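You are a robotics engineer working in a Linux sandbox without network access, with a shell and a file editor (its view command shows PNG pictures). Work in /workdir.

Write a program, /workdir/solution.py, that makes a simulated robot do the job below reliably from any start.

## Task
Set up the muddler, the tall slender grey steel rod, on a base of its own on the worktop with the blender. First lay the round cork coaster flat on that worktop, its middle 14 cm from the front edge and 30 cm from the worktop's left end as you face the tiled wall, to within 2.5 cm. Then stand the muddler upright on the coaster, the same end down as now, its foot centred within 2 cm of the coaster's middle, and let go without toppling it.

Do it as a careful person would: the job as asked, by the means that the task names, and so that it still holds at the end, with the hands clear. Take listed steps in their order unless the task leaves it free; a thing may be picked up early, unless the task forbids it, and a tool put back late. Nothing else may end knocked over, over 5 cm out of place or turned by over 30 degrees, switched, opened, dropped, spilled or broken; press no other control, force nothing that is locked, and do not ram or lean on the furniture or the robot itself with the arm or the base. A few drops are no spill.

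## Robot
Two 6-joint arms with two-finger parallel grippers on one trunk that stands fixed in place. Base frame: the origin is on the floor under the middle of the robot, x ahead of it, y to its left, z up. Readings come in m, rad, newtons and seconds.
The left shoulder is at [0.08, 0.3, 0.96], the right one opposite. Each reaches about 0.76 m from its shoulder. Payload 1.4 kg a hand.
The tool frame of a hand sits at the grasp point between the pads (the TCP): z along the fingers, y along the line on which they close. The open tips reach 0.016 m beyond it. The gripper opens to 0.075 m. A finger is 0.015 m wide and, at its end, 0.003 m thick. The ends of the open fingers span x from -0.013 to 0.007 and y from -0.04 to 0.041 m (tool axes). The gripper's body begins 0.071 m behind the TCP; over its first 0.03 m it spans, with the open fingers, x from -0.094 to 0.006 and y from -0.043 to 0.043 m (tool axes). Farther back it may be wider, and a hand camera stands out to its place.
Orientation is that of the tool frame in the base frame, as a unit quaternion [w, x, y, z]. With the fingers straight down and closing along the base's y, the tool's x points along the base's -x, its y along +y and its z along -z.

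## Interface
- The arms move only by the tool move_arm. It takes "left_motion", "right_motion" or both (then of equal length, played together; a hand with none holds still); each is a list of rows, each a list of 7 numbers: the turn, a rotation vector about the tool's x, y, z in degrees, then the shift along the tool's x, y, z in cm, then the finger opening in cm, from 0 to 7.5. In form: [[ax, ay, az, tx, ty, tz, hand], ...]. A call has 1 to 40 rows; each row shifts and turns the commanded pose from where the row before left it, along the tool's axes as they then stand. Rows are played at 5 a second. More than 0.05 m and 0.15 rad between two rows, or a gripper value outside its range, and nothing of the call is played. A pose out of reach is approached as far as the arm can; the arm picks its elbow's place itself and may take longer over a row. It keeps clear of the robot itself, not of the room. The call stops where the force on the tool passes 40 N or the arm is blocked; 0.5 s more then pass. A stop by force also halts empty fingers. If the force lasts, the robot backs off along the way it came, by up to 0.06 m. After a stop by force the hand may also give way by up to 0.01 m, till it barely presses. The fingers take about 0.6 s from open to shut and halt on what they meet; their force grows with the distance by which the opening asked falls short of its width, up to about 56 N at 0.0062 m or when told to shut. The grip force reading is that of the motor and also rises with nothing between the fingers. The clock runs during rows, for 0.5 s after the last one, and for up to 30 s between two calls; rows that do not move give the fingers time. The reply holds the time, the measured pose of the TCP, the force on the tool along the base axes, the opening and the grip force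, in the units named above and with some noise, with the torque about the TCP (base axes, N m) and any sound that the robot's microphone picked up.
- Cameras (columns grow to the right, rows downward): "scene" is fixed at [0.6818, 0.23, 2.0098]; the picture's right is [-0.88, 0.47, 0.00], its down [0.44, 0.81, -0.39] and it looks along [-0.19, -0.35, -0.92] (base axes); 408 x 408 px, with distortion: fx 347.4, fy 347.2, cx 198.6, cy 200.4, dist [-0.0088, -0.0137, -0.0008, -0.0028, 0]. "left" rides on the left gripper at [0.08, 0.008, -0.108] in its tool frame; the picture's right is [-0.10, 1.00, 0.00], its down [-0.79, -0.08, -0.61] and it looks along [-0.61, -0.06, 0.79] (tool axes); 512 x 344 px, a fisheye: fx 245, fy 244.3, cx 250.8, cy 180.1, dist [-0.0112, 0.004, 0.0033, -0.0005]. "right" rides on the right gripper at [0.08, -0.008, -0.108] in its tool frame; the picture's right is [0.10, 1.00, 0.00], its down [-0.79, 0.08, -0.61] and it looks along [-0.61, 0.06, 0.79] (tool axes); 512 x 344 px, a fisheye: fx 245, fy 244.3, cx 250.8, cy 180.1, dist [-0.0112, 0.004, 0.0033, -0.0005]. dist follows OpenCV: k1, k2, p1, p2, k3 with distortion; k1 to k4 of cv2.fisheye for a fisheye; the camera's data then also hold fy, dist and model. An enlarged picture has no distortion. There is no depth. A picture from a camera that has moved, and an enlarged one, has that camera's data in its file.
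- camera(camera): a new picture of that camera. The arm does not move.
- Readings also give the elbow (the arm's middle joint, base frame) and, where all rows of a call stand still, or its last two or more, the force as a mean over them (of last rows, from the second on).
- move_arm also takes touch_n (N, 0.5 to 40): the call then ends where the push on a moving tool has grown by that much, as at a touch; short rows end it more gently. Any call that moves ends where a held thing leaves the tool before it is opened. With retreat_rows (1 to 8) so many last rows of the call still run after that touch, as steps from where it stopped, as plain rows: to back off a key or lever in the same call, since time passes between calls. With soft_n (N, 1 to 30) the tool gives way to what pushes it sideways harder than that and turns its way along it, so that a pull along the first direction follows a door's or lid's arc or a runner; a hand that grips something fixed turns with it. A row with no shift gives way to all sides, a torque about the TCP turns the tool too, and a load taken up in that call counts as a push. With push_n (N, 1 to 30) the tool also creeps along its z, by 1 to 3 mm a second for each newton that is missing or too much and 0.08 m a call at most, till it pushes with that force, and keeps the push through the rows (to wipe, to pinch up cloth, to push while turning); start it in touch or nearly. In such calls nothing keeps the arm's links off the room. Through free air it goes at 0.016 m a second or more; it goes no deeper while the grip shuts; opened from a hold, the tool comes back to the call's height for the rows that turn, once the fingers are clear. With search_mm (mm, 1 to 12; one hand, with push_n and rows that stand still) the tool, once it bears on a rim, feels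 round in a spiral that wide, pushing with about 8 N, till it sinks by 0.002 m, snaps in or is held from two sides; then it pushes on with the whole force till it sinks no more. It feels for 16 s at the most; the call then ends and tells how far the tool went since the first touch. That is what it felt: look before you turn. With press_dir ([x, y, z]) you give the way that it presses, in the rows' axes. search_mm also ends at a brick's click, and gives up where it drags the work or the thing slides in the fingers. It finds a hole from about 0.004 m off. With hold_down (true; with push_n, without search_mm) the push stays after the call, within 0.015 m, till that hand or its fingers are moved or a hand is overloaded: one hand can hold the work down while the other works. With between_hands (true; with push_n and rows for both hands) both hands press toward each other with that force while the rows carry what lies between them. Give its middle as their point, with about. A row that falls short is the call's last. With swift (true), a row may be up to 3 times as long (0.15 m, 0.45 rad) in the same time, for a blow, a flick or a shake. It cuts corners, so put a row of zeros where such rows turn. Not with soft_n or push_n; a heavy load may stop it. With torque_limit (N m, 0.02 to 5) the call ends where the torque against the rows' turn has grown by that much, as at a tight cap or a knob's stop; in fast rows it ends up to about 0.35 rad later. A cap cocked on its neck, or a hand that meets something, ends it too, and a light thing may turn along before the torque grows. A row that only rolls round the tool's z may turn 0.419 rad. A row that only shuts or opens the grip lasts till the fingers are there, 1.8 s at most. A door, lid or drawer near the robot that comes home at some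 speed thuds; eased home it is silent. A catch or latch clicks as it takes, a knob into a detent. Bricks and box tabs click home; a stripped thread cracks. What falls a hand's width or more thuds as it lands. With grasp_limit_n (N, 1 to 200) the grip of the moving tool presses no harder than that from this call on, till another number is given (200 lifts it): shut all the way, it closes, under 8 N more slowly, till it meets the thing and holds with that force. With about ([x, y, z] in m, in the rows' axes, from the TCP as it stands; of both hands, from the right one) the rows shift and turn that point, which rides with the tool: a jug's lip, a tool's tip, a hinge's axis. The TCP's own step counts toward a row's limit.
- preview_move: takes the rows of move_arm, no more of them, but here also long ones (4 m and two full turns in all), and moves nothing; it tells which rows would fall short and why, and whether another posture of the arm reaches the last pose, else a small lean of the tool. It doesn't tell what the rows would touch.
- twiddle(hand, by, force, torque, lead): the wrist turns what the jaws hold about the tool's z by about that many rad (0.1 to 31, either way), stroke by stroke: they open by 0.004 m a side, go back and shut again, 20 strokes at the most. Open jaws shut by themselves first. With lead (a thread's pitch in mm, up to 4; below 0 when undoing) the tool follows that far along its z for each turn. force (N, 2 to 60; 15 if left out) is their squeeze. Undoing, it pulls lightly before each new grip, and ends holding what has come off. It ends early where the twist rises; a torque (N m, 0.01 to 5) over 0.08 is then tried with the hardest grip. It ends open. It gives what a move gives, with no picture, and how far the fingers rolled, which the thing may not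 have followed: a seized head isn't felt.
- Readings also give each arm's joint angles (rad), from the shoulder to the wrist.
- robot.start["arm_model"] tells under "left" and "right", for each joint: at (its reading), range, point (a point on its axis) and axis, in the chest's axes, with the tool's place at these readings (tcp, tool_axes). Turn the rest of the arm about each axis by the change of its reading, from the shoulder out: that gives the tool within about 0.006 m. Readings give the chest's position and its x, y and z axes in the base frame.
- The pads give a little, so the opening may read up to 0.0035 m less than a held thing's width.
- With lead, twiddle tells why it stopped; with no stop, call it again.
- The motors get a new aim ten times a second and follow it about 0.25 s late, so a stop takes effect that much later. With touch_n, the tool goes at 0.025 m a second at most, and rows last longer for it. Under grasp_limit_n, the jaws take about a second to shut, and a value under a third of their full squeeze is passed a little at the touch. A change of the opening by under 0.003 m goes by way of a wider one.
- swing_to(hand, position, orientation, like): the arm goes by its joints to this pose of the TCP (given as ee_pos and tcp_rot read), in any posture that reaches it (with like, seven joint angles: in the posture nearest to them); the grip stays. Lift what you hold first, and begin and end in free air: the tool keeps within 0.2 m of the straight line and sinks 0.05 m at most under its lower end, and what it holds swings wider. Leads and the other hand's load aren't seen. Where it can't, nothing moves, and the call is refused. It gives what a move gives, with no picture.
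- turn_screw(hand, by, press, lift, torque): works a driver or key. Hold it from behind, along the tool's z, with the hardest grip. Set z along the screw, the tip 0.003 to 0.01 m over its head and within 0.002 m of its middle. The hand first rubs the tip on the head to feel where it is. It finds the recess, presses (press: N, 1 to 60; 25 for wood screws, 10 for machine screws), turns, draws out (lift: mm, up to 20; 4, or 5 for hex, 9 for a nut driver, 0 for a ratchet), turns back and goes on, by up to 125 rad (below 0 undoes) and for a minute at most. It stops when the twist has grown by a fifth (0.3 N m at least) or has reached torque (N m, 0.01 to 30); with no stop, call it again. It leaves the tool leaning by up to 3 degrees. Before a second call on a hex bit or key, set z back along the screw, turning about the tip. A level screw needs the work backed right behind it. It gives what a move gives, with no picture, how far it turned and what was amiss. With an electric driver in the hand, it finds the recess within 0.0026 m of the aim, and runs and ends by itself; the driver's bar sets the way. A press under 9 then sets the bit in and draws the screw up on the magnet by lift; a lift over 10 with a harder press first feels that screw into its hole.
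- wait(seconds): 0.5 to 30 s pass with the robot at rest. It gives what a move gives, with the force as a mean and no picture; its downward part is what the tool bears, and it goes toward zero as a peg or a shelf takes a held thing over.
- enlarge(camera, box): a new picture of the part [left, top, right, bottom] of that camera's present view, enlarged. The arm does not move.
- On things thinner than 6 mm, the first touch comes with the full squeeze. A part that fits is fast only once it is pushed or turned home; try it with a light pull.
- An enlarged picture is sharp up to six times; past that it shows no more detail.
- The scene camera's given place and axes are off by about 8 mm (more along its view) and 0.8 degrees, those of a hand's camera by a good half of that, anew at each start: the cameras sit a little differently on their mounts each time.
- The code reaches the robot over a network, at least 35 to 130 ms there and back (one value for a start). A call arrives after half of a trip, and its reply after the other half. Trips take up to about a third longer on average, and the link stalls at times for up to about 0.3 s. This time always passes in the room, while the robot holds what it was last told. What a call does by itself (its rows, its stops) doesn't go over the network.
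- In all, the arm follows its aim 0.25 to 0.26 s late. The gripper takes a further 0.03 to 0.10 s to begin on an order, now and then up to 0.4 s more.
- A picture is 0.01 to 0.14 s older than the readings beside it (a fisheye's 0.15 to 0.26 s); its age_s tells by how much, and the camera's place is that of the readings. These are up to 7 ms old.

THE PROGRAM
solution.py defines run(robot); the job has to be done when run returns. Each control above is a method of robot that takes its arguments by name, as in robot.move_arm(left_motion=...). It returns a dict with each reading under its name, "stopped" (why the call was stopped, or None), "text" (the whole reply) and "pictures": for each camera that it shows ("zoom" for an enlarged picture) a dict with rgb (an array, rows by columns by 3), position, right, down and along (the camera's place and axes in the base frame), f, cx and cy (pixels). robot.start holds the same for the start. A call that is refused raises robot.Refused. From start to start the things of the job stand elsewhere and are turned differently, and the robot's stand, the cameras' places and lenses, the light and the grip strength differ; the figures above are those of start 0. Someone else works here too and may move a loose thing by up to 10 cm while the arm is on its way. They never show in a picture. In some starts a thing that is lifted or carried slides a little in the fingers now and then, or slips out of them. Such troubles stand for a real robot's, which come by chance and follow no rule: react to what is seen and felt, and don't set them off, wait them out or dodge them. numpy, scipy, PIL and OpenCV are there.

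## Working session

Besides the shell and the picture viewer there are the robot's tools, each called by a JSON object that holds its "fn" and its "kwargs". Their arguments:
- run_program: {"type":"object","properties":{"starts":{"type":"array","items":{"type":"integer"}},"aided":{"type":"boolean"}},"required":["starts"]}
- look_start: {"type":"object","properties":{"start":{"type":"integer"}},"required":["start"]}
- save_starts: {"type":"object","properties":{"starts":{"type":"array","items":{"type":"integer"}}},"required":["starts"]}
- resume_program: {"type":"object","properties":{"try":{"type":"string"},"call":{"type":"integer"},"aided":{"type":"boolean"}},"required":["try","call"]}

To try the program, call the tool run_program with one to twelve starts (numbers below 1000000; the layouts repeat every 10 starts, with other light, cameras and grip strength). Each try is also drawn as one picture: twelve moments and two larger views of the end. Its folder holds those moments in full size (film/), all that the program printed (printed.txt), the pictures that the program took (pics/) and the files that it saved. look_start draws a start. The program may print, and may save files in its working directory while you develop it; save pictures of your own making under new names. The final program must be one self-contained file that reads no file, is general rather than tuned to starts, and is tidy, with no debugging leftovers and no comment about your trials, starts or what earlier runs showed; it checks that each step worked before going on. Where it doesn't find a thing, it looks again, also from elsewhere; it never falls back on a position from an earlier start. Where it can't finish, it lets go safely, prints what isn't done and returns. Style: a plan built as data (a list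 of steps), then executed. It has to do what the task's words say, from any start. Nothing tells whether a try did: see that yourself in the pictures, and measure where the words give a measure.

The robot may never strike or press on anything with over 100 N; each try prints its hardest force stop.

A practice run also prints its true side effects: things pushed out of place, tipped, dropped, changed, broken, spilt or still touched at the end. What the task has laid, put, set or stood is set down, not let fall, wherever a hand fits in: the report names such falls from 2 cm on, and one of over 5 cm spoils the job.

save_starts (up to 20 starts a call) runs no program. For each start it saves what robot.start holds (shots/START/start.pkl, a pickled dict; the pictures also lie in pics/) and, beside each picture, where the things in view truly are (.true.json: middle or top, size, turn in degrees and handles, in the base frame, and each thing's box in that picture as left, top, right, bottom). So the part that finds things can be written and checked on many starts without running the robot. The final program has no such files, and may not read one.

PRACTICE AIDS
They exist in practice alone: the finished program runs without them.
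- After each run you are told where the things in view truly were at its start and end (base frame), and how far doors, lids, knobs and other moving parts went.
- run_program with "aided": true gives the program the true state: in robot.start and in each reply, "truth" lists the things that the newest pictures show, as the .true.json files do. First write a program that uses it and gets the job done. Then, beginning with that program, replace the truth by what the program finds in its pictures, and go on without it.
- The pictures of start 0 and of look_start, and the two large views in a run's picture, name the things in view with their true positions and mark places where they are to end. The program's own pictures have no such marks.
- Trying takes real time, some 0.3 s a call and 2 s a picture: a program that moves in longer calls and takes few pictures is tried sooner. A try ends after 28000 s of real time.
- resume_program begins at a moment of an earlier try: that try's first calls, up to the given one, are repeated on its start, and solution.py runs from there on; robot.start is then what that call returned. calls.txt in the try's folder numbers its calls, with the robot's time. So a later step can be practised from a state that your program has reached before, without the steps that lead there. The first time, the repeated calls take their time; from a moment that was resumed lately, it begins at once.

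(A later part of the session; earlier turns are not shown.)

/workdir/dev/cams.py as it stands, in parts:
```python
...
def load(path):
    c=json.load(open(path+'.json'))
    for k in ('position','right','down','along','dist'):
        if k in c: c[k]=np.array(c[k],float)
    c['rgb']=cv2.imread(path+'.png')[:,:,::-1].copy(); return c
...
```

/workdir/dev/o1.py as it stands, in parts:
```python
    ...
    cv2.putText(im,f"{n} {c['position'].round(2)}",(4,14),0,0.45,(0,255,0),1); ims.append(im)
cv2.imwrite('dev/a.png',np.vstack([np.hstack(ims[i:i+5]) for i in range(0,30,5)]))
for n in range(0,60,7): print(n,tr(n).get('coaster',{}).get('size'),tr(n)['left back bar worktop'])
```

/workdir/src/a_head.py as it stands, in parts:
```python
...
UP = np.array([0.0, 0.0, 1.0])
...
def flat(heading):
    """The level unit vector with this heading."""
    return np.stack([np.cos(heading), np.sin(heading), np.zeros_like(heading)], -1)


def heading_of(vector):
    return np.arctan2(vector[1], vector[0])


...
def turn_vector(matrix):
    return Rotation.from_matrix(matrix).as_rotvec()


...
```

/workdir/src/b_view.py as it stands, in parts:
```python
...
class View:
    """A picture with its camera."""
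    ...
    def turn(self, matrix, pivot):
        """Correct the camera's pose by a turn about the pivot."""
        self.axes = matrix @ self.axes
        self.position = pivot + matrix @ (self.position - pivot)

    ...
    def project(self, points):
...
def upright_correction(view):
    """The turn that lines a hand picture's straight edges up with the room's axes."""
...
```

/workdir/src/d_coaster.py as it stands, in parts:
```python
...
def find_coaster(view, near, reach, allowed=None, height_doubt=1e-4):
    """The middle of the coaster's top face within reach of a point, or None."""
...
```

{"fn": "run_program", "kwargs": {"starts": [0,1,2,3,4,5,6,7,8,9,13,15], "aided": true}}

```text
start 0: the program ran to its end; ended at 98 s after 93 calls; force stops 0; side effects: none; picture: runs/012_start0/film.png
truly, at the start (base frame, m): coaster middle [0.455, 0.157, 0.913], turned -144.0 degrees; left back bar worktop top [0.688, -0.073, 0.91], turned -90.0 degrees; steel muddler middle [0.635, -0.365, 1.012], turned 38.0 degrees; sponge middle [0.49, -0.23, 0.926]; blender speed dial middle [0.619, 0.004, 0.995], turned to 0.0 degrees (shut 0.0, open 120.0); blender middle [0.71, 0.02, 0.985], turned -80.0 degrees
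truly, at the end (base frame, m): coaster middle [0.523, -0.066, 0.913], turned -139.0 degrees; left back bar worktop top [0.688, -0.073, 0.91], turned -90.0 degrees; steel muddler middle [0.635, -0.365, 1.012], turned 38.0 degrees; sponge middle [0.49, -0.23, 0.926]; dish soap middle [0.87, -0.23, 1.022], turned -90.0 degrees; plug middle [0.922, -0.48, 0.926], turned -90.0 degrees; blender speed dial middle [0.619, 0.004, 0.995], turned to 0.0 degrees (shut 0.0, open 120.0); blender jug middle [0.714, -0.005, 1.163], turned -80.0 degrees; tap spout middle [0.85, -0.67, 1.182], turned to 0.0 degrees (shut 0.0, open 60.0); blender middle [0.71, 0.02, 0.985], turned -80.0 degrees; blender lid middle [0.71, 0.02, 1.272], turned -80.0 degrees
truly, parts that move: blender speed dial turns from 0 (shut) to 120 (open) degrees: 0 at the start, 0 to 0 on the way, 0 at the end; back bar cupboard door turns from 0 (shut) to 94 (open) degrees: 0 at the start, 0 to 0 on the way, 0 at the end; tap spout turns from 0 (shut) to 60 (open) degrees: 0 at the start, 0 to 0 on the way, 0 at the end
coaster off [-67. 226.] true [-63. 232.]
STROKE left h=-65 way=1 shift=[  67. -226.]
coaster off [-12.  60.] true [-9. 66.]
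STROKE left h=-65 way=1 shift=[ 12. -60.]
coaster off [2. 2.] true [5. 9.]

start 1: the program crashed; ended at 286 s after 275 calls; force stops 0; side effects: none; picture: runs/012_start1/film.png
truly, at the start (base frame, m): coaster middle [0.448, 0.203, 0.913], turned 39.0 degrees; left back bar worktop top [0.688, 0.027, 0.91], turned -90.0 degrees; steel muddler middle [0.643, -0.172, 1.012], turned -110.0 degrees; sponge middle [0.49, -0.13, 0.926]; blender speed dial middle [0.619, 0.104, 0.995], turned to 0.0 degrees (shut 0.0, open 120.0)
truly, at the end (base frame, m): coaster middle [0.562, 0.014, 0.913], turned 49.0 degrees; left back bar worktop top [0.688, 0.027, 0.91], turned -90.0 degrees; steel muddler middle [0.643, -0.172, 1.012], turned -110.0 degrees; sponge middle [0.49, -0.13, 0.926]; blender speed dial middle [0.619, 0.104, 0.995], turned to 0.0 degrees (shut 0.0, open 120.0)
truly, parts that move: blender speed dial turns from 0 (shut) to 120 (open) degrees: 0 at the start, 0 to 0 on the way, 0 at the end; back bar cupboard door turns from 0 (shut) to 94 (open) degrees: 0 at the start, 0 to 0 on the way, 0 at the end
coaster off [-71. 175.] true [-70. 178.]
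STROKE left h=-65 way=1 shift=[  71. -175.]
coaster off [-9. 75.] true [-6. 76.]
STROKE left h=-80 way=1 shift=[  9. -75.]
coaster off [-0. 38.] true [ 3. 39.]
STROKE left h=-85 way=1 shift=[  0. -38.]
coaster off [ 7. 10.] true [10. 11.]
STROKE left h=-85 way=1 shift=[ -4. -11.]
coaster off [13. -1.] true [16. -1.]
STROKE left h=-30 way=1 shift=[ 0. -0.]
Sliding again: the coaster has been moved
coaster off [13. -1.] true [16. -1.]
STROKE left h=-30 way=1 shift=[ 0. -0.]
coaster off [18. -4.] true [21. -3.]
STROKE left h=-30 way=1 shift=[ 0. -0.]
Sliding again: the coaster has been moved
coaster off [18. -4.] true [21. -3.]
STROKE left h=-30 way=1 shift=[ 0. -0.]
Sliding again: the coaster has been moved
coaster off [18. -4.] true [21. -3.]
STROKE left h=-30 way=1 shift=[ 0. -0.]
coaster off [24. -5.] true [27. -4.]
STROKE left h=-30 way=1 shift=[ 0. -0.]
coaster off [29. -8.] true [33. -7.]
STROKE left h=-30 way=1 shift=[ 0. -0.]
coaster off [ 34. -10.] true [ 38. -10.]
STROKE left h=-30 way=1 shift=[ 0. -0.]
Traceback (most recent call last):
  File "solution.py", line 619, in run
    try: _run(spy)
         ~~~~^^^^^
  File "solution.py", line 559, in run
    job.ready_arms(); job.survey_worktop(); job.lay_coaster()
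                                            ~~~~~~~~~~~~~~~^^
  File "solution.py", line 555, in lay_coaster
    raise GiveUp("the coaster does not come to its place")
<run_path>.GiveUp: the coaster does not come to its place

start 2: the program ran to its end; ended at 191 s after 186 calls; force stops 0; side effects: none; picture: runs/012_start2/film.png
truly, at the start (base frame, m): coaster middle [0.448, 0.124, 0.913], turned 1.0 degrees; left back bar worktop top [0.688, -0.073, 0.91], turned -90.0 degrees; steel muddler middle [0.615, -0.331, 1.012], turned 26.0 degrees; sponge middle [0.49, -0.23, 0.926]; blender speed dial middle [0.619, 0.004, 0.995], turned to 0.0 degrees (shut 0.0, open 120.0); blender middle [0.71, 0.02, 0.985], turned -80.0 degrees
truly, at the end (base frame, m): coaster middle [0.517, -0.078, 0.913], turned -10.0 degrees; left back bar worktop top [0.688, -0.073, 0.91], turned -90.0 degrees; steel muddler middle [0.615, -0.331, 1.012], turned 26.0 degrees; sponge middle [0.49, -0.23, 0.926]; dish soap middle [0.87, -0.23, 1.022], turned -90.0 degrees; blender speed dial middle [0.619, 0.004, 0.995], turned to 0.0 degrees (shut 0.0, open 120.0); plug middle [0.922, -0.48, 0.926], turned -90.0 degrees; blender middle [0.71, 0.02, 0.985], turned -80.0 degrees; blender jug middle [0.714, -0.005, 1.163], turned -80.0 degrees; blender lid middle [0.71, 0.02, 1.272], turned -80.0 degrees; tap spout middle [0.85, -0.67, 1.182], turned to 0.0 degrees (shut 0.0, open 60.0)
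truly, parts that move: blender speed dial turns from 0 (shut) to 120 (open) degrees: 0 at the start, 0 to 0 on the way, 0 at the end; back bar cupboard door turns from 0 (shut) to 94 (open) degrees: 0 at the start, 0 to 0 on the way, 0 at the end; tap spout turns from 0 (shut) to 60 (open) degrees: 0 at the start, 0 to 0 on the way, 0 at the end
coaster off [-71. 196.] true [-70. 199.]
STROKE left h=-70 way=1 shift=[  71. -196.]
Sliding again: the coaster has been moved
coaster off [-71. 196.] true [-70. 199.]
STROKE left h=-70 way=1 shift=[  71. -196.]
Sliding again: the coaster has been moved
coaster off [-71. 196.] true [-70. 199.]
STROKE left h=-70 way=1 shift=[  71. -196.]
Sliding again: the coaster has been moved
coaster off [-71. 196.] true [-70. 199.]
STROKE left h=-70 way=1 shift=[  71. -196.]
Sliding again: the coaster has been moved
coaster off [-71. 196.] true [-70. 199.]
STROKE left h=-70 way=1 shift=[  71. -196.]
Sliding again: the coaster has been moved
coaster off [-71. 196.] true [-70. 199.]
STROKE left h=-70 way=1 shift=[  71. -196.]
coaster off [-44.  72.] true [-41.  74.]
STROKE left h=-55 way=1 shift=[ 44. -72.]
Sliding again: the coaster has been moved
coaster off [-44.  72.] true [-41.  73.]
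STROKE left h=-55 way=1 shift=[ 44. -72.]
coaster off [-4. -3.] true [-1. -3.]

start 3: the program ran to its end; ended at 110 s after 100 calls; force stops 0; side effects: none; picture: runs/012_start3/film.png
truly, at the start (base frame, m): coaster middle [0.377, 0.234, 0.913], turned 180.0 degrees; left back bar worktop top [0.638, -0.023, 0.91], turned -90.0 degrees; steel muddler middle [0.683, -0.154, 1.012], turned 130.0 degrees; sponge middle [0.44, -0.18, 0.926]; blender speed dial middle [0.569, 0.054, 0.995], turned to 0.0 degrees (shut 0.0, open 120.0); blender middle [0.66, 0.07, 0.985], turned -80.0 degrees; blender jug middle [0.664, 0.045, 1.163], turned -80.0 degrees
truly, at the end (base frame, m): coaster middle [0.476, -0.019, 0.913], turned 177.0 degrees; left back bar worktop top [0.638, -0.023, 0.91], turned -90.0 degrees; steel muddler middle [0.683, -0.154, 1.012], turned 130.0 degrees; dish soap middle [0.82, -0.18, 1.022], turned -90.0 degrees; blender jug middle [0.664, 0.045, 1.163], turned -80.0 degrees; blender middle [0.66, 0.07, 0.985], turned -80.0 degrees; blender speed dial middle [0.569, 0.054, 0.995], turned to 0.0 degrees (shut 0.0, open 120.0); sponge middle [0.44, -0.18, 0.926]; blender lid middle [0.66, 0.07, 1.272], turned -80.0 degrees; plug middle [0.872, -0.43, 0.926], turned -90.0 degrees; blender cord middle [0.849, 0.174, 0.93]; blender plug middle [0.928, 0.21, 1.04], turned -90.0 degrees
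truly, parts that move: blender speed dial turns from 0 (shut) to 120 (open) degrees: 0 at the start, 0 to 0 on the way, 0 at the end; back bar cupboard door turns from 0 (shut) to 94 (open) degrees: 0 at the start, 0 to 0 on the way, 0 at the end
coaster off [-95. 252.] true [-91. 259.]
STROKE left h=-70 way=1 shift=[  95. -252.]
Sliding again: the coaster has been moved
coaster off [-84. 201.] true [-80. 207.]
STROKE left h=-65 way=1 shift=[  84. -201.]
coaster off [11. -4.] true [13. -1.]
STROKE left h=-25 way=-1 shift=[-11.   4.]
coaster off [6. 2.] true [8. 6.]

start 4: the program ran to its end; ended at 309 s after 289 calls; force stops 0; side effects: none; picture: runs/012_start4/film.png
truly, at the start (base frame, m): coaster middle [0.489, 0.075, 0.913], turned 91.0 degrees; left back bar worktop top [0.688, -0.123, 0.91], turned -90.0 degrees; steel muddler middle [0.642, -0.353, 1.012], turned -130.0 degrees; sponge middle [0.49, -0.28, 0.926]; blender speed dial middle [0.619, -0.046, 0.995], turned to 0.0 degrees (shut 0.0, open 120.0); back bar cupboard door middle [0.427, -0.098, 0.515], turned to 0.0 degrees (shut 0.0, open 94.0)
truly, at the end (base frame, m): coaster middle [0.52, -0.112, 0.913], turned 83.0 degrees; left back bar worktop top [0.688, -0.123, 0.91], turned -90.0 degrees; steel muddler middle [0.642, -0.353, 1.012], turned -130.0 degrees; sponge middle [0.49, -0.28, 0.926]; dish soap middle [0.87, -0.28, 1.022], turned -90.0 degrees; blender speed dial middle [0.619, -0.046, 0.995], turned to 0.0 degrees (shut 0.0, open 120.0); blender jug middle [0.714, -0.055, 1.163], turned -80.0 degrees; blender middle [0.71, -0.03, 0.985], turned -80.0 degrees; plug middle [0.922, -0.53, 0.926], turned -90.0 degrees; blender lid middle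 [0.71, -0.03, 1.272], turned -80.0 degrees; tap spout middle [0.85, -0.72, 1.182], turned to 0.0 degrees (shut 0.0, open 60.0)
truly, parts that move: blender speed dial turns from 0 (shut) to 120 (open) degrees: 0 at the start, 0 to 0 on the way, 0 at the end; back bar cupboard door turns from 0 (shut) to 94 (open) degrees: 0 at the start, 0 to 0 on the way, 0 at the end; tap spout turns from 0 (shut) to 60 (open) degrees: 0 at the start, 0 to 0 on the way, 0 at the end
coaster off [-32. 193.] true [-29. 200.]
STROKE left h=-65 way=1 shift=[  32. -193.]
coaster off [-10. 110.] true [ -9. 118.]
STROKE left h=-65 way=1 shift=[  10. -110.]
coaster off [-4. 84.] true [-3. 92.]
STROKE left h=-65 way=1 shift=[  4. -84.]
coaster off [-4. 68.] true [-2. 75.]
STROKE left h=-65 way=1 shift=[  4. -68.]
coaster off [-3. 53.] true [-2. 61.]
STROKE left h=-65 way=1 shift=[  3. -53.]
coaster off [-2. 41.] true [-1. 49.]
STROKE left h=-65 way=1 shift=[  2. -41.]
coaster off [-3. 38.] true [-2. 45.]
STROKE left h=-65 way=1 shift=[  3. -38.]
coaster off [-2. 31.] true [-1. 38.]
STROKE left h=-65 way=1 shift=[  2. -31.]
coaster off [-0. 26.] true [ 1. 33.]
STROKE left h=-65 way=1 shift=[  0. -26.]
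Sliding again: a pose was out of reach
coaster off [-0. 26.] true [ 1. 33.]
STROKE left h=-65 way=1 shift=[  0. -26.]
coaster off [1. 5.] true [ 2. 13.]

start 5: the program ran to its end; ended at 192 s after 179 calls; force stops 0; side effects: none; picture: runs/012_start5/film.png
truly, at the start (base frame, m): coaster middle [0.536, 0.185, 0.913], turned -41.0 degrees; left back bar worktop top [0.738, -0.023, 0.91], turned -90.0 degrees; steel muddler middle [0.707, -0.119, 1.012], turned -36.0 degrees; sponge middle [0.54, -0.18, 0.926]
truly, at the end (base frame, m): coaster middle [0.583, -0.015, 0.913], turned -32.0 degrees; left back bar worktop top [0.738, -0.023, 0.91], turned -90.0 degrees; steel muddler middle [0.707, -0.119, 1.012], turned -36.0 degrees; blender speed dial middle [0.669, 0.054, 0.995], turned to 0.0 degrees (shut 0.0, open 120.0); blender middle [0.76, 0.07, 0.985], turned -80.0 degrees; blender jug middle [0.764, 0.045, 1.163], turned -80.0 degrees; sponge middle [0.54, -0.18, 0.926]; dish soap middle [0.92, -0.18, 1.022], turned -90.0 degrees; blender lid middle [0.76, 0.07, 1.272], turned -80.0 degrees; blender cord middle [0.949, 0.174, 0.93]; plug middle [0.972, -0.43, 0.926], turned -90.0 degrees
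truly, parts that move: blender speed dial turns from 0 (shut) to 120 (open) degrees: 0 at the start, 0 to 0 on the way, 0 at the end; back bar cupboard door turns from 0 (shut) to 94 (open) degrees: 0 at the start, 0 to 0 on the way, 0 at the end
coaster off [-32. 204.] true [-32. 210.]
STROKE left h=-55 way=1 shift=[  33. -172.]
Sliding again: the coaster has been moved
coaster off [-73. 142.] true [-72. 148.]
STROKE left h=-45 way=1 shift=[  73. -142.]
coaster off [-1. 17.] true [ 1. 23.]
STROKE left h=-45 way=1 shift=[  5. -12.]
coaster off [9. 6.] true [10. 12.]
STROKE left h=-30 way=1 shift=[ 0. -0.]
coaster off [10.  5.] true [11. 11.]
STROKE left h=-30 way=1 shift=[ 0. -0.]
coaster off [12.  4.] true [13. 10.]
STROKE right h=25 way=1 shift=[0. 0.]
coaster off [14.  5.] true [15. 10.]

start 6: the program crashed; ended at 236 s after 218 calls; force stops 0; side effects: none; picture: runs/012_start6/film.png
truly, at the start (base frame, m): coaster middle [0.416, 0.167, 0.913], turned 107.0 degrees; left back bar worktop top [0.638, -0.073, 0.91], turned -90.0 degrees; steel muddler middle [0.615, -0.369, 1.012], turned 63.0 degrees; sponge middle [0.44, -0.23, 0.926]; blender speed dial middle [0.569, 0.004, 0.995], turned to 0.0 degrees (shut 0.0, open 120.0)
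truly, at the end (base frame, m): coaster middle [0.465, -0.015, 0.913], turned 119.0 degrees; left back bar worktop top [0.638, -0.073, 0.91], turned -90.0 degrees; steel muddler middle [0.615, -0.369, 1.012], turned 63.0 degrees; sponge middle [0.44, -0.23, 0.926]; blender speed dial middle [0.569, 0.004, 0.995], turned to 0.0 degrees (shut 0.0, open 120.0)
truly, parts that move: blender speed dial turns from 0 (shut) to 120 (open) degrees: 0 at the start, 0 to 0 on the way, 0 at the end; back bar cupboard door turns from 0 (shut) to 94 (open) degrees: 0 at the start, 0 to 0 on the way, 0 at the end
coaster off [-53. 238.] true [-52. 242.]
STROKE left h=-75 way=1 shift=[  53. -238.]
Sliding again: the coaster has been moved
coaster off [-60. 150.] true [-60. 154.]
STROKE left h=-65 way=1 shift=[  60. -150.]
Sliding again: the coaster has been moved
coaster off [-60. 150.] true [-60. 154.]
STROKE left h=-65 way=1 shift=[  60. -150.]
Sliding again: the coaster has been moved
coaster off [-60. 150.] true [-60. 154.]
STROKE left h=-65 way=1 shift=[  60. -150.]
coaster off [-4. 56.] true [-3. 60.]
STROKE left h=-85 way=1 shift=[  4. -56.]
Sliding again: the coaster has been moved
coaster off [-4. 56.] true [-3. 60.]
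STROKE left h=-85 way=1 shift=[  4. -56.]
Sliding again: the coaster has been moved
coaster off [-4. 56.] true [-3. 60.]
STROKE left h=-85 way=1 shift=[  4. -56.]
Sliding again: the coaster has been moved
coaster off [-4. 56.] true [-3. 60.]
STROKE left h=-85 way=1 shift=[  4. -56.]
Sliding again: the coaster has been moved
coaster off [-4. 56.] true [-3. 60.]
STROKE left h=-85 way=1 shift=[  4. -56.]
Sliding again: the coaster has been moved
coaster off [-4. 56.] true [-3. 60.]
STROKE left h=-85 way=1 shift=[  4. -56.]
Sliding again: the coaster has been moved
coaster off [-4. 56.] true [-3. 60.]
STROKE left h=-85 way=1 shift=[  4. -56.]
Sliding again: the coaster has been moved
coaster off [-4. 56.] true [-3. 60.]
STROKE left h=-85 way=1 shift=[  4. -56.]
Sliding again: the coaster has been moved
Traceback (most recent call last):
  File "solution.py", line 619, in run
    try: _run(spy)
         ~~~~^^^^^
  File "solution.py", line 559, in run
    job.ready_arms(); job.survey_worktop(); job.lay_coaster()
                                            ~~~~~~~~~~~~~~~^^
  File "solution.py", line 555, in lay_coaster
    raise GiveUp("the coaster does not come to its place")
<run_path>.GiveUp: the coaster does not come to its place

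start 7: the program ran to its end; ended at 86 s after 80 calls; force stops 0; side effects: none; picture: runs/012_start7/film.png
truly, at the start (base frame, m): coaster middle [0.453, -0.029, 0.913], turned -23.0 degrees; left back bar worktop top [0.688, -0.073, 0.91], turned -90.0 degrees; steel muddler middle [0.675, -0.155, 1.012], turned -126.0 degrees; sponge middle [0.49, -0.23, 0.926]; blender speed dial middle [0.619, 0.004, 0.995], turned to 0.0 degrees (shut 0.0, open 120.0); blender middle [0.71, 0.02, 0.985], turned -80.0 degrees
truly, at the end (base frame, m): coaster middle [0.515, -0.071, 0.913], turned -26.0 degrees; left back bar worktop top [0.688, -0.073, 0.91], turned -90.0 degrees; steel muddler middle [0.675, -0.155, 1.012], turned -126.0 degrees; blender speed dial middle [0.619, 0.004, 0.995], turned to 0.0 degrees (shut 0.0, open 120.0); blender middle [0.71, 0.02, 0.985], turned -80.0 degrees; blender jug middle [0.714, -0.005, 1.163], turned -80.0 degrees; dish soap middle [0.87, -0.23, 1.022], turned -90.0 degrees; sponge middle [0.49, -0.23, 0.926]; blender lid middle [0.71, 0.02, 1.272], turned -80.0 degrees; blender cord middle [0.899, 0.124, 0.93]; plug middle [0.922, -0.48, 0.926], turned -90.0 degrees; blender plug middle [0.978, 0.16, 1.04], turned -90.0 degrees
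truly, parts that move: blender speed dial turns from 0 (shut) to 120 (open) degrees: 0 at the start, 0 to 0 on the way, 0 at the end; back bar cupboard door turns from 0 (shut) to 94 (open) degrees: 0 at the start, 0 to 0 on the way, 0 at the end
coaster off [-66.  41.] true [-65.  46.]
STROKE left h=-35 way=1 shift=[ 66. -41.]
coaster off [-11.   7.] true [-10.  12.]
STROKE left h=-35 way=1 shift=[11. -7.]
coaster off [-4. -0.] true [-3.  4.]

start 8: the program crashed; ended at 233 s after 181 calls; force stops 0; side effects: none; picture: runs/012_start8/film.png
truly, at the start (base frame, m): coaster middle [0.565, 0.207, 0.913], turned 100.0 degrees; left back bar worktop top [0.738, -0.023, 0.91], turned -90.0 degrees; steel muddler middle [0.716, -0.307, 1.012], turned 160.0 degrees; sponge middle [0.54, -0.18, 0.926]
truly, at the end (base frame, m): coaster middle [0.573, 0.022, 0.913], turned 91.0 degrees; left back bar worktop top [0.738, -0.023, 0.91], turned -90.0 degrees; steel muddler middle [0.716, -0.307, 1.012], turned 160.0 degrees; sponge middle [0.54, -0.18, 0.926]
truly, parts that move: blender speed dial turns from 0 (shut) to 120 (open) degrees: 0 at the start, 0 to 0 on the way, 0 at the end; back bar cupboard door turns from 0 (shut) to 94 (open) degrees: 0 at the start, 0 to 0 on the way, 0 at the end
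coaster off [ -3. 228.] true [ -3. 232.]
STROKE left h=-70 way=1 shift=[   3. -228.]
coaster off [ -1. 208.] true [ -0. 212.]
STROKE left h=-70 way=1 shift=[   1. -208.]
coaster off [ -6. 102.] true [ -4. 105.]
STROKE left h=-70 way=1 shift=[   6. -102.]
coaster off [-3. 79.] true [-2. 83.]
STROKE left h=-70 way=1 shift=[  3. -79.]
coaster off [-2. 63.] true [-0. 66.]
STROKE left h=-70 way=1 shift=[  2. -63.]
coaster off [ 3. 44.] true [ 5. 47.]
STROKE left h=-70 way=1 shift=[ -3. -44.]
Sliding again: a pose was out of reach
coaster off [ 3. 44.] true [ 5. 47.]
STROKE left h=-70 way=1 shift=[ -3. -44.]
Sliding again: a pose was out of reach
coaster off [ 3. 44.] true [ 5. 47.]
STROKE left h=-70 way=1 shift=[ -3. -44.]
Sliding again: a pose was out of reach
coaster off [ 3. 44.] true [ 5. 47.]
STROKE left h=-70 way=1 shift=[ -3. -44.]
Sliding again: a pose was out of reach
coaster off [ 3. 44.] true [ 5. 47.]
STROKE left h=-70 way=1 shift=[ -3. -44.]
Sliding again: a pose was out of reach
coaster off [ 3. 44.] true [ 5. 47.]
STROKE left h=-70 way=1 shift=[ -3. -44.]
Sliding again: a pose was out of reach
coaster off [ 3. 44.] true [ 5. 47.]
STROKE left h=-70 way=1 shift=[ -3. -44.]
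Sliding again: a pose was out of reach
Traceback (most recent call last):
  File "solution.py", line 619, in run
    try: _run(spy)
         ~~~~^^^^^
  File "solution.py", line 559, in run
    job.ready_arms(); job.survey_worktop(); job.lay_coaster()
                                            ~~~~~~~~~~~~~~~^^
  File "solution.py", line 555, in lay_coaster
    raise GiveUp("the coaster does not come to its place")
<run_path>.GiveUp: the coaster does not come to its place

start 9: the program ran to its end; ended at 76 s after 73 calls; force stops 0; side effects: none; picture: runs/012_start9/film.png
truly, at the start (base frame, m): coaster middle [0.489, 0.008, 0.913], turned 151.0 degrees; left back bar worktop top [0.688, -0.073, 0.91], turned -90.0 degrees; steel muddler middle [0.623, -0.263, 1.012], turned 103.0 degrees; sponge middle [0.49, -0.23, 0.926]; blender speed dial middle [0.619, 0.004, 0.995], turned to 0.0 degrees (shut 0.0, open 120.0); blender middle [0.71, 0.02, 0.985], turned -80.0 degrees
truly, at the end (base frame, m): coaster middle [0.516, -0.065, 0.913], turned 146.0 degrees; left back bar worktop top [0.688, -0.073, 0.91], turned -90.0 degrees; steel muddler middle [0.623, -0.263, 1.012], turned 103.0 degrees; sponge middle [0.49, -0.23, 0.926]; dish soap middle [0.87, -0.23, 1.022], turned -90.0 degrees; blender speed dial middle [0.619, 0.004, 0.995], turned to 0.0 degrees (shut 0.0, open 120.0); blender middle [0.71, 0.02, 0.985], turned -80.0 degrees; blender jug middle [0.714, -0.005, 1.163], turned -80.0 degrees; blender lid middle [0.71, 0.02, 1.272], turned -80.0 degrees; plug middle [0.922, -0.48, 0.926], turned -90.0 degrees
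truly, parts that move: blender speed dial turns from 0 (shut) to 120 (open) degrees: 0 at the start, 0 to 0 on the way, 0 at the end; back bar cupboard door turns from 0 (shut) to 94 (open) degrees: 0 at the start, 0 to 0 on the way, 0 at the end
coaster off [-31.  78.] true [-29.  83.]
STROKE left h=-65 way=1 shift=[ 31. -78.]
coaster off [-9. 17.] true [-7. 22.]
STROKE left h=-60 way=1 shift=[  9. -17.]
coaster off [-3.  6.] true [-2. 10.]

start 13: the program ran to its end; ended at 165 s after 146 calls; force stops 0; side effects: none; picture: runs/012_start13/film.png
truly, at the start (base frame, m): coaster middle [0.377, 0.234, 0.913], turned 180.0 degrees; left back bar worktop top [0.638, -0.023, 0.91], turned -90.0 degrees; steel muddler middle [0.683, -0.154, 1.012], turned 130.0 degrees; sponge middle [0.44, -0.18, 0.926]; blender speed dial middle [0.569, 0.054, 0.995], turned to 0.0 degrees (shut 0.0, open 120.0); blender middle [0.66, 0.07, 0.985], turned -80.0 degrees; blender jug middle [0.664, 0.045, 1.163], turned -80.0 degrees
truly, at the end (base frame, m): coaster middle [0.468, -0.012, 0.913], turned -172.0 degrees; left back bar worktop top [0.638, -0.023, 0.91], turned -90.0 degrees; steel muddler middle [0.683, -0.154, 1.012], turned 130.0 degrees; dish soap middle [0.82, -0.18, 1.022], turned -90.0 degrees; blender jug middle [0.664, 0.045, 1.163], turned -80.0 degrees; blender middle [0.66, 0.07, 0.985], turned -80.0 degrees; blender speed dial middle [0.569, 0.054, 0.995], turned to 0.0 degrees (shut 0.0, open 120.0); sponge middle [0.44, -0.18, 0.926]; blender lid middle [0.66, 0.07, 1.272], turned -80.0 degrees; plug middle [0.872, -0.43, 0.926], turned -90.0 degrees; blender cord middle [0.849, 0.174, 0.93]; blender plug middle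 [0.928, 0.21, 1.04], turned -90.0 degrees
truly, parts that move: blender speed dial turns from 0 (shut) to 120 (open) degrees: 0 at the start, 0 to 0 on the way, 0 at the end; back bar cupboard door turns from 0 (shut) to 94 (open) degrees: 0 at the start, 0 to 0 on the way, 0 at the end
coaster off [-95. 252.] true [-91. 259.]
STROKE left h=-70 way=1 shift=[  95. -252.]
coaster off [-16. 108.] true [-14. 112.]
STROKE left h=-80 way=1 shift=[  16. -108.]
coaster off [-7. 56.] true [-6. 60.]
STROKE left h=-80 way=1 shift=[  7. -56.]
coaster off [-4. 31.] true [-3. 35.]
STROKE left h=-80 way=1 shift=[  4. -31.]
coaster off [-1.  9.] true [ 0. 13.]

start 15: the program crashed; ended at 262 s after 236 calls; force stops 0; side effects: none; picture: runs/012_start15/film.png
truly, at the start (base frame, m): coaster middle [0.536, 0.185, 0.913], turned -41.0 degrees; left back bar worktop top [0.738, -0.023, 0.91], turned -90.0 degrees; steel muddler middle [0.707, -0.119, 1.012], turned -36.0 degrees; sponge middle [0.54, -0.18, 0.926]; blender speed dial middle [0.669, 0.054, 0.995], turned to 0.0 degrees (shut 0.0, open 120.0)
truly, at the end (base frame, m): coaster middle [0.561, 0.001, 0.913], turned -37.0 degrees; left back bar worktop top [0.738, -0.023, 0.91], turned -90.0 degrees; steel muddler middle [0.707, -0.119, 1.012], turned -36.0 degrees; sponge middle [0.54, -0.18, 0.926]; blender speed dial middle [0.669, 0.054, 0.995], turned to 0.0 degrees (shut 0.0, open 120.0)
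truly, parts that move: blender speed dial turns from 0 (shut) to 120 (open) degrees: 0 at the start, 0 to 0 on the way, 0 at the end; back bar cupboard door turns from 0 (shut) to 94 (open) degrees: 0 at the start, 0 to 0 on the way, 0 at the end
coaster off [-34. 205.] true [-32. 210.]
STROKE left h=-75 way=1 shift=[  34. -205.]
Sliding again: the coaster has been moved
coaster off [-55. 121.] true [-54. 127.]
STROKE left h=-65 way=1 shift=[  55. -121.]
coaster off [-28.  53.] true [-27.  59.]
STROKE left h=-60 way=1 shift=[ 28. -53.]
coaster off [-7. 19.] true [-7. 26.]
STROKE left h=-70 way=1 shift=[  7. -19.]
Sliding again: the fingertips did not find the worktop
coaster off [-7. 19.] true [-7. 26.]
STROKE left h=-70 way=1 shift=[  7. -19.]
Sliding again: the fingertips did not find the worktop
coaster off [-7. 19.] true [-7. 26.]
STROKE left h=-70 way=1 shift=[  7. -19.]
Sliding again: the fingertips did not find the worktop
coaster off [-7. 19.] true [-7. 26.]
STROKE left h=-70 way=1 shift=[  7. -19.]
Sliding again: the fingertips did not find the worktop
coaster off [-7. 19.] true [-7. 26.]
STROKE left h=-70 way=1 shift=[  7. -19.]
Sliding again: the fingertips did not find the worktop
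coaster off [-7. 19.] true [-7. 26.]
STROKE left h=-70 way=1 shift=[  7. -19.]
Sliding again: the fingertips did not find the worktop
coaster off [-7. 19.] true [-7. 26.]
STROKE left h=-70 way=1 shift=[  7. -19.]
Sliding again: the fingertips did not find the worktop
coaster off [-7. 19.] true [-7. 26.]
STROKE left h=-70 way=1 shift=[  7. -19.]
Sliding again: the fingertips did not find the worktop
coaster off [-7. 19.] true [-7. 26.]
STROKE left h=-70 way=1 shift=[  7. -19.]
Sliding again: the fingertips did not find the worktop
Traceback (most recent call last):
  File "solution.py", line 619, in run
    try: _run(spy)
         ~~~~^^^^^
  File "solution.py", line 559, in run
    job.ready_arms(); job.survey_worktop(); job.lay_coaster()
                                            ~~~~~~~~~~~~~~~^^
  File "solution.py", line 555, in lay_coaster
    raise GiveUp("the coaster does not come to its place")
<run_path>.GiveUp: the coaster does not come to its place
```

```bash
cd /workdir; cat > dev/tr.sh <<'E'
#!/bin/sh
# run from to [m]
if [ -n "$4" ]; then sed -n "$2,$3p" runs/$1/trace.txt | sed -e 's/  */ /g' -e 's/\[ /[/g' -e 's/\. / /g' -e 's/\.\]/]/g' -e 's/| C \[[^]]*\]/|/'; else
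sed -n "$2,$3p" runs/$1/trace.txt | sed -e 's/  */ /g' -e 's/\[ /[/g' -e 's/\. / /g' -e 's/\.\]/]/g' -e 's/ M (.*)//' -e 's/ 0.07[0-9]* [0-9.]* |/ |/' -e 's/ M None//'; fi
E
chmod +x dev/tr.sh; dev/tr.sh 012_start4 10 72; echo; dev/tr.sh 012_start0 10 42
```

```text
STROKE left h=-65 way=1 shift=[32 -193]
9 l 13.5 [0.4753 0.1119 1.0037] lag [-0 2 3] F [-9.3, 2.8, -4.4] | C [0.489, 0.075] 
10 PICTURE left left slide [0.4 -0.9 1.6] | C [0.489, 0.075]
11 l 14.9 [0.4662 0.1277 0.9516] lag [0 -1 -5] F [6.5, -3.2, 2.4] | C [0.489, 0.075] 
12 l 15.7 [0.4663 0.1285 0.9564] lag [1 -2 -5] F [2.6, -1.7, 0.0] | C [0.489, 0.075] 
13 l 16.5 [0.4661 0.1291 0.9538] lag [0 -1 -3] F [3.6, -1.3, 1.7] | C [0.489, 0.075] 
14 l 17.3 [0.4653 0.1298 0.9503] lag [-0 -0 -3] F [3.8, -1.7, 0.3] | C [0.489, 0.075] 
15 l 18.1 [0.4661 0.13 0.9476] lag [0 -0 -1] F [7.0, -1.2, 1.5] | C [0.489, 0.075] 
16 l 18.9 [0.466 0.1298 0.9446] lag [0 -0 -0] F [3.5, -1.4, 0.8] | C [0.489, 0.075] 
17 l 19.7 [0.4661 0.1298 0.9419] lag [0 -0 1] F [2.5, -1.0, 1.4] | C [0.489, 0.075] 
18 l 20.5 [0.4663 0.1304 0.9393] lag [1 0 2] F [1.8, -1.0, 1.8] | C [0.489, 0.075] 
19 l 21.3 [0.4661 0.1308 0.9363] lag [0 1 3] F [1.9, -0.8, 2.0] | C [0.489, 0.075] 
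20 l 22.1 [0.4669 0.1307 0.9343] lag [1 1 5] F [0.5, -1.2, 2.0] | C [0.489, 0.075] 
21 l 22.9 [0.4663 0.1306 0.9308] lag [1 0 6] F [0.2, 0.0, 1.8] | C [0.489, 0.075] 
22 l 23.6 [0.4667 0.131 0.9273] lag [1 1 6] F [1.6, -0.3, 2.4] | C [0.489, 0.075] 
23 l 24.4 [0.4668 0.1307 0.9268] lag [1 1 10] F [1.4, -0.4, 3.9] | C [0.489, 0.075] 
24 l 25.2 [0.4663 0.1295 0.9262] lag [1 -1 13] F [2.2, 1.8, 6.0] | C [0.489, 0.075] 
25 l 26.0 [0.4663 0.1297 0.9265] lag [1 -0 7] F [-0.5, -0.5, 2.3] | C [0.489, 0.075] 
26 PICTURE left left slide [-0.6 -0.2 1.2] | C [0.489, 0.075]
27 l 27.1 [0.4662 0.1284 0.9263] lag [-3 6 6] F [-6.2, 4.1, 1.3] | C [0.489, 0.075] 
28 l 28.3 [0.4708 0.1186 0.9265] lag [-3 7 7] F [-4.2, 1.5, 0.3] | C [0.489, 0.075] 
29 l 29.1 [0.4715 0.1175 0.9265] lag [-3 8 6] F [-4.4, 3.9, 3.1] | C [0.489, 0.075] 
30 l 30.5 [0.4778 0.098 0.9273] lag [1 3 7] F [-4.9, 2.1, 1.1] | C [0.496, 0.061] 
31 l 31.7 [0.4793 0.0852 0.9283] lag [2 4 7] F [-5.7, 2.7, -0.8] | C [0.498, 0.05] 
32 l 32.9 [0.4826 0.07 0.9306] lag [4 2 9] F [-5.0, 2.5, -0.3] | C [0.5, 0.037] 
33 l 34.1 [0.4834 0.0565 0.9318] lag [4 3 8] F [-3.8, 2.3, -0.9] | C [0.501, 0.024] 
34 l 35.3 [0.4848 0.0407 0.9333] lag [3 2 8] F [-5.3, 3.3, -1.2] | C [0.502, 0.015] 
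35 l 36.5 [0.4865 0.0258 0.9338] lag [3 2 7] F [-5.0, 3.8, -0.8] | C [0.503, 0.011] 
36 l 37.7 [0.4893 0.0125 0.9343] lag [3 3 7] F [-4.9, 3.6, -0.6] | C [0.504, 0.007] 
37 l 39.1 [0.4915 -0.003 0.9344] lag [3 3 6] F [-5.5, 3.1, -0.9] | C [0.505, 0.003] 
38 l 40.5 [0.4942 -0.0191 0.9342] lag [3 2 6] F [-7.4, 4.9, -1.9] | C [0.507, -0.001] 
39 l 42.0 [0.497 -0.0345 0.9352] lag [3 2 7] F [4.9, -1.5, 2.4] | C [0.508, -0.004] 
40 l 43.1 [0.4993 -0.0484 0.9348] lag [3 2 6] F [-9.2, 6.0, -2.6] | C [0.509, -0.006] 
41 l 44.6 [0.5013 -0.0642 0.9336] lag [2 2 5] F [-1.3, 0.8, 0.4] | C [0.509, -0.007] 
42 l 46.0 [0.5043 -0.0796 0.933 ] lag [2 2 6] F [-11.9, 10.1, -3.7] | C [0.509, -0.007] 
43 l 46.8 [0.5048 -0.0797 0.9333] lag [2 1 7] F [2.6, -0.8, 0.8] | C [0.509, -0.007] 
44 l 48.4 [0.4953 -0.0546 0.9664] lag [3 -2 -7] F [1.1, -0.7, -1.0] | C [0.509, -0.007] 
45 l 49.4 [0.4738 -0.036 0.9887] lag [2 -1 -6] F [7.0, -5.3, 2.5] | C [0.509, -0.007] 
46 l 52.6 [0.303 0.3008 1.095 ] lag [3 1 5] F [0.6, -1.2, 2.2] | C [0.509, -0.007] 
47 PICTURE scene scene search_scene None | C [0.509, -0.007]
coaster off [-10 110] true [-9 118]
STROKE left h=-65 way=1 shift=[10 -110]
48 l 56.1 [0.5007 0.026 1.0078] lag [3 3 3] F [-9.6, 4.8, -5.2] | C [0.509, -0.007] 
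49 PICTURE left left slide [-0.6 -0.2 1.2] | C [0.509, -0.007]
50 l 57.5 [0.4877 0.0466 0.953 ] lag [3 -0 -3] F [8.4, -3.5, 2.8] | C [0.509, -0.007] 
51 l 58.3 [0.4844 0.0474 0.955 ] lag [3 0 -5] F [5.3, -3.0, 1.5] | C [0.509, -0.007] 
52 l 59.1 [0.4837 0.0474 0.9514] lag [2 0 -4] F [0.9, -1.3, 0.2] | C [0.509, -0.007] 
53 l 59.9 [0.484 0.0478 0.9482] lag [2 0 -4] F [2.6, -1.6, 0.9] | C [0.509, -0.007] 
54 l 60.8 [0.4845 0.0478 0.9459] lag [3 0 -2] F [7.8, -4.4, 2.2] | C [0.509, -0.007] 
55 l 61.6 [0.4841 0.0481 0.9419] lag [2 1 -2] F [4.0, -1.4, 0.5] | C [0.509, -0.007] 
56 l 62.4 [0.4848 0.0478 0.9396] lag [3 0 -0] F [5.9, -2.3, 2.0] | C [0.509, -0.007] 
57 l 63.2 [0.4845 0.048 0.9367] lag [3 1 1] F [3.1, -2.7, 1.9] | C [0.509, -0.007] 
58 l 64.0 [0.4842 0.0481 0.9326] lag [2 1 1] F [-2.2, 0.0, 0.7] | C [0.509, -0.007] 
59 l 64.8 [0.4841 0.0477 0.9297] lag [2 0 2] F [-3.2, 1.0, 0.0] | C [0.509, -0.007] 
60 l 65.6 [0.4845 0.0478 0.9279] lag [3 0 4] F [1.6, -0.3, 1.8] | C [0.509, -0.007] 
61 l 66.4 [0.4846 0.0478 0.9275] lag [3 0 8] F [2.3, -0.8, 4.2] | C [0.509, -0.007] 
62 l 67.2 [0.4845 0.0469 0.927 ] lag [3 -0 11] F [3.3, -0.3, 4.9] | C [0.509, -0.007] 
63 l 68.0 [0.4845 0.0471 0.9272] lag [3 -0 5] F [-1.4, 0.3, 1.2] | C [0.509, -0.007] 
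64 PICTURE left left slide [-0.6 -0.2 1.1] | C [0.509, -0.007]
65 l 69.1 [0.4859 0.0446 0.9274] lag [1 5 5] F [-6.5, 3.4, 0.0] | C [0.509, -0.007] 
66 l 70.3 [0.49 0.0353 0.9278] lag [0 5 5] F [-4.4, 3.1, -0.6] | C [0.509, -0.007] 
67 l 71.1 [0.4922 0.0333 0.9279] lag [2 4 5] F [-5.6, 3.1, -0.4] | C [0.51, -0.008] 
68 l 72.5 [0.4967 0.0159 0.931 ] lag [5 3 8] F [-5.9, 3.9, -0.4] | C [0.515, -0.018] 

STROKE left h=-65 way=1 shift=[67 -226]
9 l 13.0 [0.4552 0.1767 1.0011] lag [1 3 0] F [-6.8, 0.6, -3.7] | C [0.455, 0.157] 
10 PICTURE left left slide [1.1 1.5 4.2] | C [0.455, 0.157]
11 l 14.4 [0.4619 0.1515 0.9666] lag [1 1 6] F [0.4, 1.4, 0.8] | C [0.455, 0.157] 
12 l 15.3 [0.4619 0.1506 0.9585] lag [2 2 3] F [3.9, 0.5, 2.3] | C [0.455, 0.157] 
13 l 16.0 [0.4613 0.1509 0.9546] lag [1 2 3] F [1.3, 0.2, 2.4] | C [0.455, 0.157] 
14 l 16.8 [0.4614 0.151 0.9523] lag [1 2 5] F [-0.9, 0.7, 2.0] | C [0.455, 0.157] 
15 l 17.5 [0.4616 0.15 0.9478] lag [1 1 5] F [-0.3, 1.4, 1.5] | C [0.455, 0.157] 
16 l 18.3 [0.461 0.1506 0.9444] lag [1 2 5] F [0.1, 0.5, 1.0] | C [0.455, 0.157] 
17 l 19.0 [0.4619 0.1501 0.9403] lag [2 1 5] F [-0.1, 0.8, 1.8] | C [0.455, 0.157] 
18 l 19.8 [0.462 0.1501 0.9359] lag [2 1 5] F [2.5, 0.7, 3.1] | C [0.455, 0.157] 
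19 l 20.5 [0.463 0.1497 0.9354] lag [3 1 8] F [0.8, 1.3, 3.3] | C [0.455, 0.157] 
20 l 21.3 [0.4647 0.1482 0.9352] lag [5 -1 12] F [4.0, -0.3, 6.7] | C [0.455, 0.157] 
21 l 22.0 [0.4645 0.148 0.9356] lag [4 -1 5] F [0.6, 0.1, 1.8] | C [0.455, 0.157] 
22 PICTURE left left slide [0.9 0.6 3.2] | C [0.455, 0.157]
23 l 23.3 [0.4638 0.1486 0.9537] lag [-1 1 -2] F [-2.7, 1.5, -2.1] | C [0.455, 0.157] 
24 l 24.8 [0.4389 0.2033 0.9444] lag [3 -1 -3] F [7.1, -0.5, 0.5] | C [0.455, 0.157] 
25 l 25.6 [0.433 0.205 0.9375] lag [1 -1 -4] F [4.8, -0.8, 1.4] | C [0.455, 0.157] 
26 l 26.3 [0.4354 0.2051 0.9346] lag [0 -0 -2] F [2.8, -1.1, 0.7] | C [0.455, 0.157] 
27 l 27.1 [0.4357 0.2052 0.932 ] lag [0 0 -0] F [-4.2, -0.9, -1.0] | C [0.455, 0.157] 
28 l 28.0 [0.4369 0.2004 0.9296] lag [-2 3 0] F [-3.1, 0.6, -1.1] | C [0.455, 0.157] 
29 l 28.9 [0.4414 0.189 0.9307] lag [-2 0 2] F [-5.2, 1.4, -1.1] | C [0.46, 0.152] 
30 l 29.7 [0.4415 0.1893 0.9302] lag [-2 0 2] F [-3.7, 1.3, -0.3] | C [0.461, 0.152] 
31 l 31.0 [0.4469 0.1757 0.9309] lag [-1 2 4] F [-3.7, 2.0, 2.1] | C [0.467, 0.141] 
32 l 32.4 [0.4522 0.1608 0.9307] lag [-0 2 5] F [-3.7, 1.1, 0.4] | C [0.473, 0.126] 
33 l 33.8 [0.4564 0.1451 0.9301] lag [1 3 4] F [-3.5, 1.1, 0.3] | C [0.477, 0.11] 
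34 l 35.1 [0.4606 0.1291 0.9304] lag [1 2 5] F [-0.5, 0.9, 1.0] | C [0.482, 0.094] 
35 l 36.5 [0.4653 0.1144 0.9308] lag [2 2 5] F [-5.3, 2.2, 0.3] | C [0.487, 0.08] 
36 l 37.8 [0.4694 0.1001 0.9316] lag [2 3 6] F [-0.3, 0.8, 1.0] | C [0.49, 0.066] 
37 l 39.2 [0.4739 0.0842 0.9324] lag [2 3 6] F [-6.1, 3.5, 0.9] | C [0.494, 0.052] 
38 l 40.5 [0.4794 0.0682 0.9339] lag [4 2 6] F [-4.9, 2.1, -0.1] | C [0.499, 0.037] 
39 l 41.9 [0.4832 0.0545 0.9364] lag [4 3 8] F [-0.1, 1.3, 1.1] | C [0.503, 0.026] 
40 l 43.2 [0.4864 0.04 0.9375] lag [3 3 6] F [-4.9, 2.9, -0.6] | C [0.505, 0.013] 
```

```bash
cd /workdir; grep -n STROKE runs/012_start15/trace.txt | sed -n 4,5p; n=$(grep -n STROKE runs/012_start15/trace.txt | sed -n 4p | cut -d: -f1); dev/tr.sh 012_start15 $n $((n+16)); cat > dev/t2.py <<'E'
import pickle,json,time,sys,glob
exec(''.join(open(f).read() for f in sorted(glob.glob('src/[a-d]_*.py'))))
np.set_printoptions(precision=1,suppress=True,linewidth=160)
ims=[]
for st,pick in ((2,(0,1)),(6,(2,3,8,9)),(15,(6,7)),(1,(8,9)),(8,(2,3))):
    L=[e for e in pickle.load(open(f'runs/012_start{st}/log.pkl','rb')) if e['tag']=='slide']
    for i in pick:
        e=L[i]
        v=View(e['cam']); v.turn(e['rot']@e['skew']@e['rot'].T,e['pos'])
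        R=upright_correction(v)
        if e['pos'][2]>0.97: v.turn(R,e['pos'])
        ct=np.array(e['truth']['coaster']['centre'])+[0,0,0.003]
        find_coaster.info=None
        c=find_coaster(v,ct,0.04,height_doubt=0.008)
        T=e['rot']@e['skew']; d=flat(heading_of(T[:,2])); l=np.cross(UP,d)
        print(st,i,None if c is None else np.array([(c-ct)@d,(c-ct)@l,(c-ct)[2]])*1000,find_coaster.info,'tcp z %.1f'%(1000*(e['pos'][2]-0.91)),np.degrees(turn_vector(e['skew'])),np.degrees(turn_vector(R)))
        im=e['cam']['rgb'][:,:,::-1].copy()
        if c is not None:
            for p in v.project(c+0.05*flat(np.linspace(0,6.28,30))): cv2.circle(im,tuple(np.int32(p+0.5)),1,(255,0,0),-1)
        cv2.putText(im,f'{st} {i}',(4,14),0,0.5,(0,255,0),1); ims.append(im)
cv2.imwrite('dev/a.png',np.vstack([np.hstack(ims[i:i+4]) for i in range(0,len(ims),4)]))
E
python dev/t2.py
```

```text
91:STROKE left h=-70 way=1 shift=[  7. -19.]
110:STROKE left h=-70 way=1 shift=[  7. -19.]
STROKE left h=-70 way=1 shift=[7 -19]
84 l 96.1 [0.5434 0.0207 1.0246] lag [1 2 5] F [-12.1, 5.5, -5.4] | C [0.561, 0.001] 
85 PICTURE left left slide [2.2 3.5 -1 ] | C [0.561, 0.001]
86 l 97.4 [0.5406 0.0384 0.9809] lag [-2 -0 -10] F [10.2, -4.1, 2.8] | C [0.561, 0.001] 
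87 l 98.2 [0.5414 0.0387 0.9902] lag [-3 -0 -10] F [1.7, -0.5, -0.2] | C [0.561, 0.001] 
88 l 99.0 [0.542 0.0387 0.9859] lag [-2 -0 -10] F [6.5, -2.7, 1.8] | C [0.561, 0.001] 
89 l 99.9 [0.5417 0.0382 0.9825] lag [-3 -1 -10] F [-0.5, -0.7, -0.7] | C [0.561, 0.001] 
90 l 100.7 [0.5422 0.038 0.9794] lag [-2 -1 -9] F [7.7, -2.5, 2.4] | C [0.561, 0.001] 
91 l 101.5 [0.5428 0.0385 0.9767] lag [-1 -1 -7] F [9.1, -4.1, 2.5] | C [0.561, 0.001] 
92 l 102.3 [0.5422 0.0381 0.9707] lag [-2 -1 -9] F [7.1, -2.5, 0.7] | C [0.561, 0.001] 
93 l 103.1 [0.5423 0.0385 0.9679] lag [-2 -1 -8] F [6.3, -2.6, 2.1] | C [0.561, 0.001] 
94 l 103.9 [0.5419 0.0386 0.9631] lag [-2 -1 -9] F [6.1, -2.7, 1.1] | C [0.561, 0.001] 
95 l 104.7 [0.5427 0.0383 0.9607] lag [-2 -1 -7] F [10.5, -3.0, 1.9] | C [0.561, 0.001] 
96 l 105.5 [0.542 0.0387 0.9549] lag [-2 -0 -9] F [6.2, -2.1, 0.4] | C [0.561, 0.001] 
97 l 106.3 [0.5424 0.0384 0.9526] lag [-2 -1 -7] F [8.6, -3.0, 1.8] | C [0.561, 0.001] 
98 l 107.3 [0.5212 0.0476 0.9896] lag [0 -2 -5] F [8.5, -3.9, 2.4] | C [0.561, 0.001] 
99 l 110.7 [0.2991 0.2989 1.0969] lag [-1 -1 7] F [1.9, 3.0, 2.6] | C [0.561, 0.001] 
2 0 [12.9 -3.  -2.9] (0.26, 1.0) tcp z 91.4 [ 0.3  0.9 -0.4] [-0.7 -0.9  0.8]
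2 1 [30.9 -9.4 -7.2] (0.19, 0.75) tcp z 19.0 [-0.7 -0.1 -0.7] [-0.   0.9 -0.3]
6 2 [17.4  1.   4.7] (0.28, 0.99) tcp z 90.7 [ 1.4  2.4 -1.6] [ 1.4 -0.9  0.3]
6 3 [32.8  3.4  1.9] (0.22, 0.96) tcp z 26.2 [ 0.1  3.2 -0.9] [-0.1  0.3 -0.2]
6 8 [19.3  0.2  4.5] (0.29, 1.0) tcp z 100.5 [-0.1  2.9 -1.9] [ 0.6  0.8 -0.9]
6 9 [35.3  2.3  2.1] (0.23, 0.99) tcp z 26.8 [ 1.1  3.6 -1.6] [-0.   0.5 -0.6]
15 6 [18.2 -4.9 38.4] (0.1, 0.97) tcp z 114.6 [ 2.2  3.5 -1. ] [ 1.2  2.9 -0.5]
15 7 [16.9 -7.3 40.3] (0.11, 1.0) tcp z 133.9 [ 4.3  5.6 -2.2] [ 0.  -0.4 -0.3]
1 8 [ 8.3 -3.9  2.7] (0.26, 0.99) tcp z 106.0 [ 1.4  3.4 -6.9] [ 3.6 -2.6 -0.7]
1 9 [23.5 -1.4  1.8] (0.18, 0.78) tcp z 26.1 [-1.4  3.  -3.4] [ 0.1  0.4 -0.3]
8 2 [ 8.5 -0.5 -3. ] (0.28, 1.0) tcp z 91.5 [ 0.  -1.  -1.6] [ 0.1 -0.   0.1]
8 3 [20.6 -3.5 -5.4] (0.23, 0.81) tcp z 16.5 [-0.1 -0.9 -1.7] [-0.1  0.4  0.1]
```

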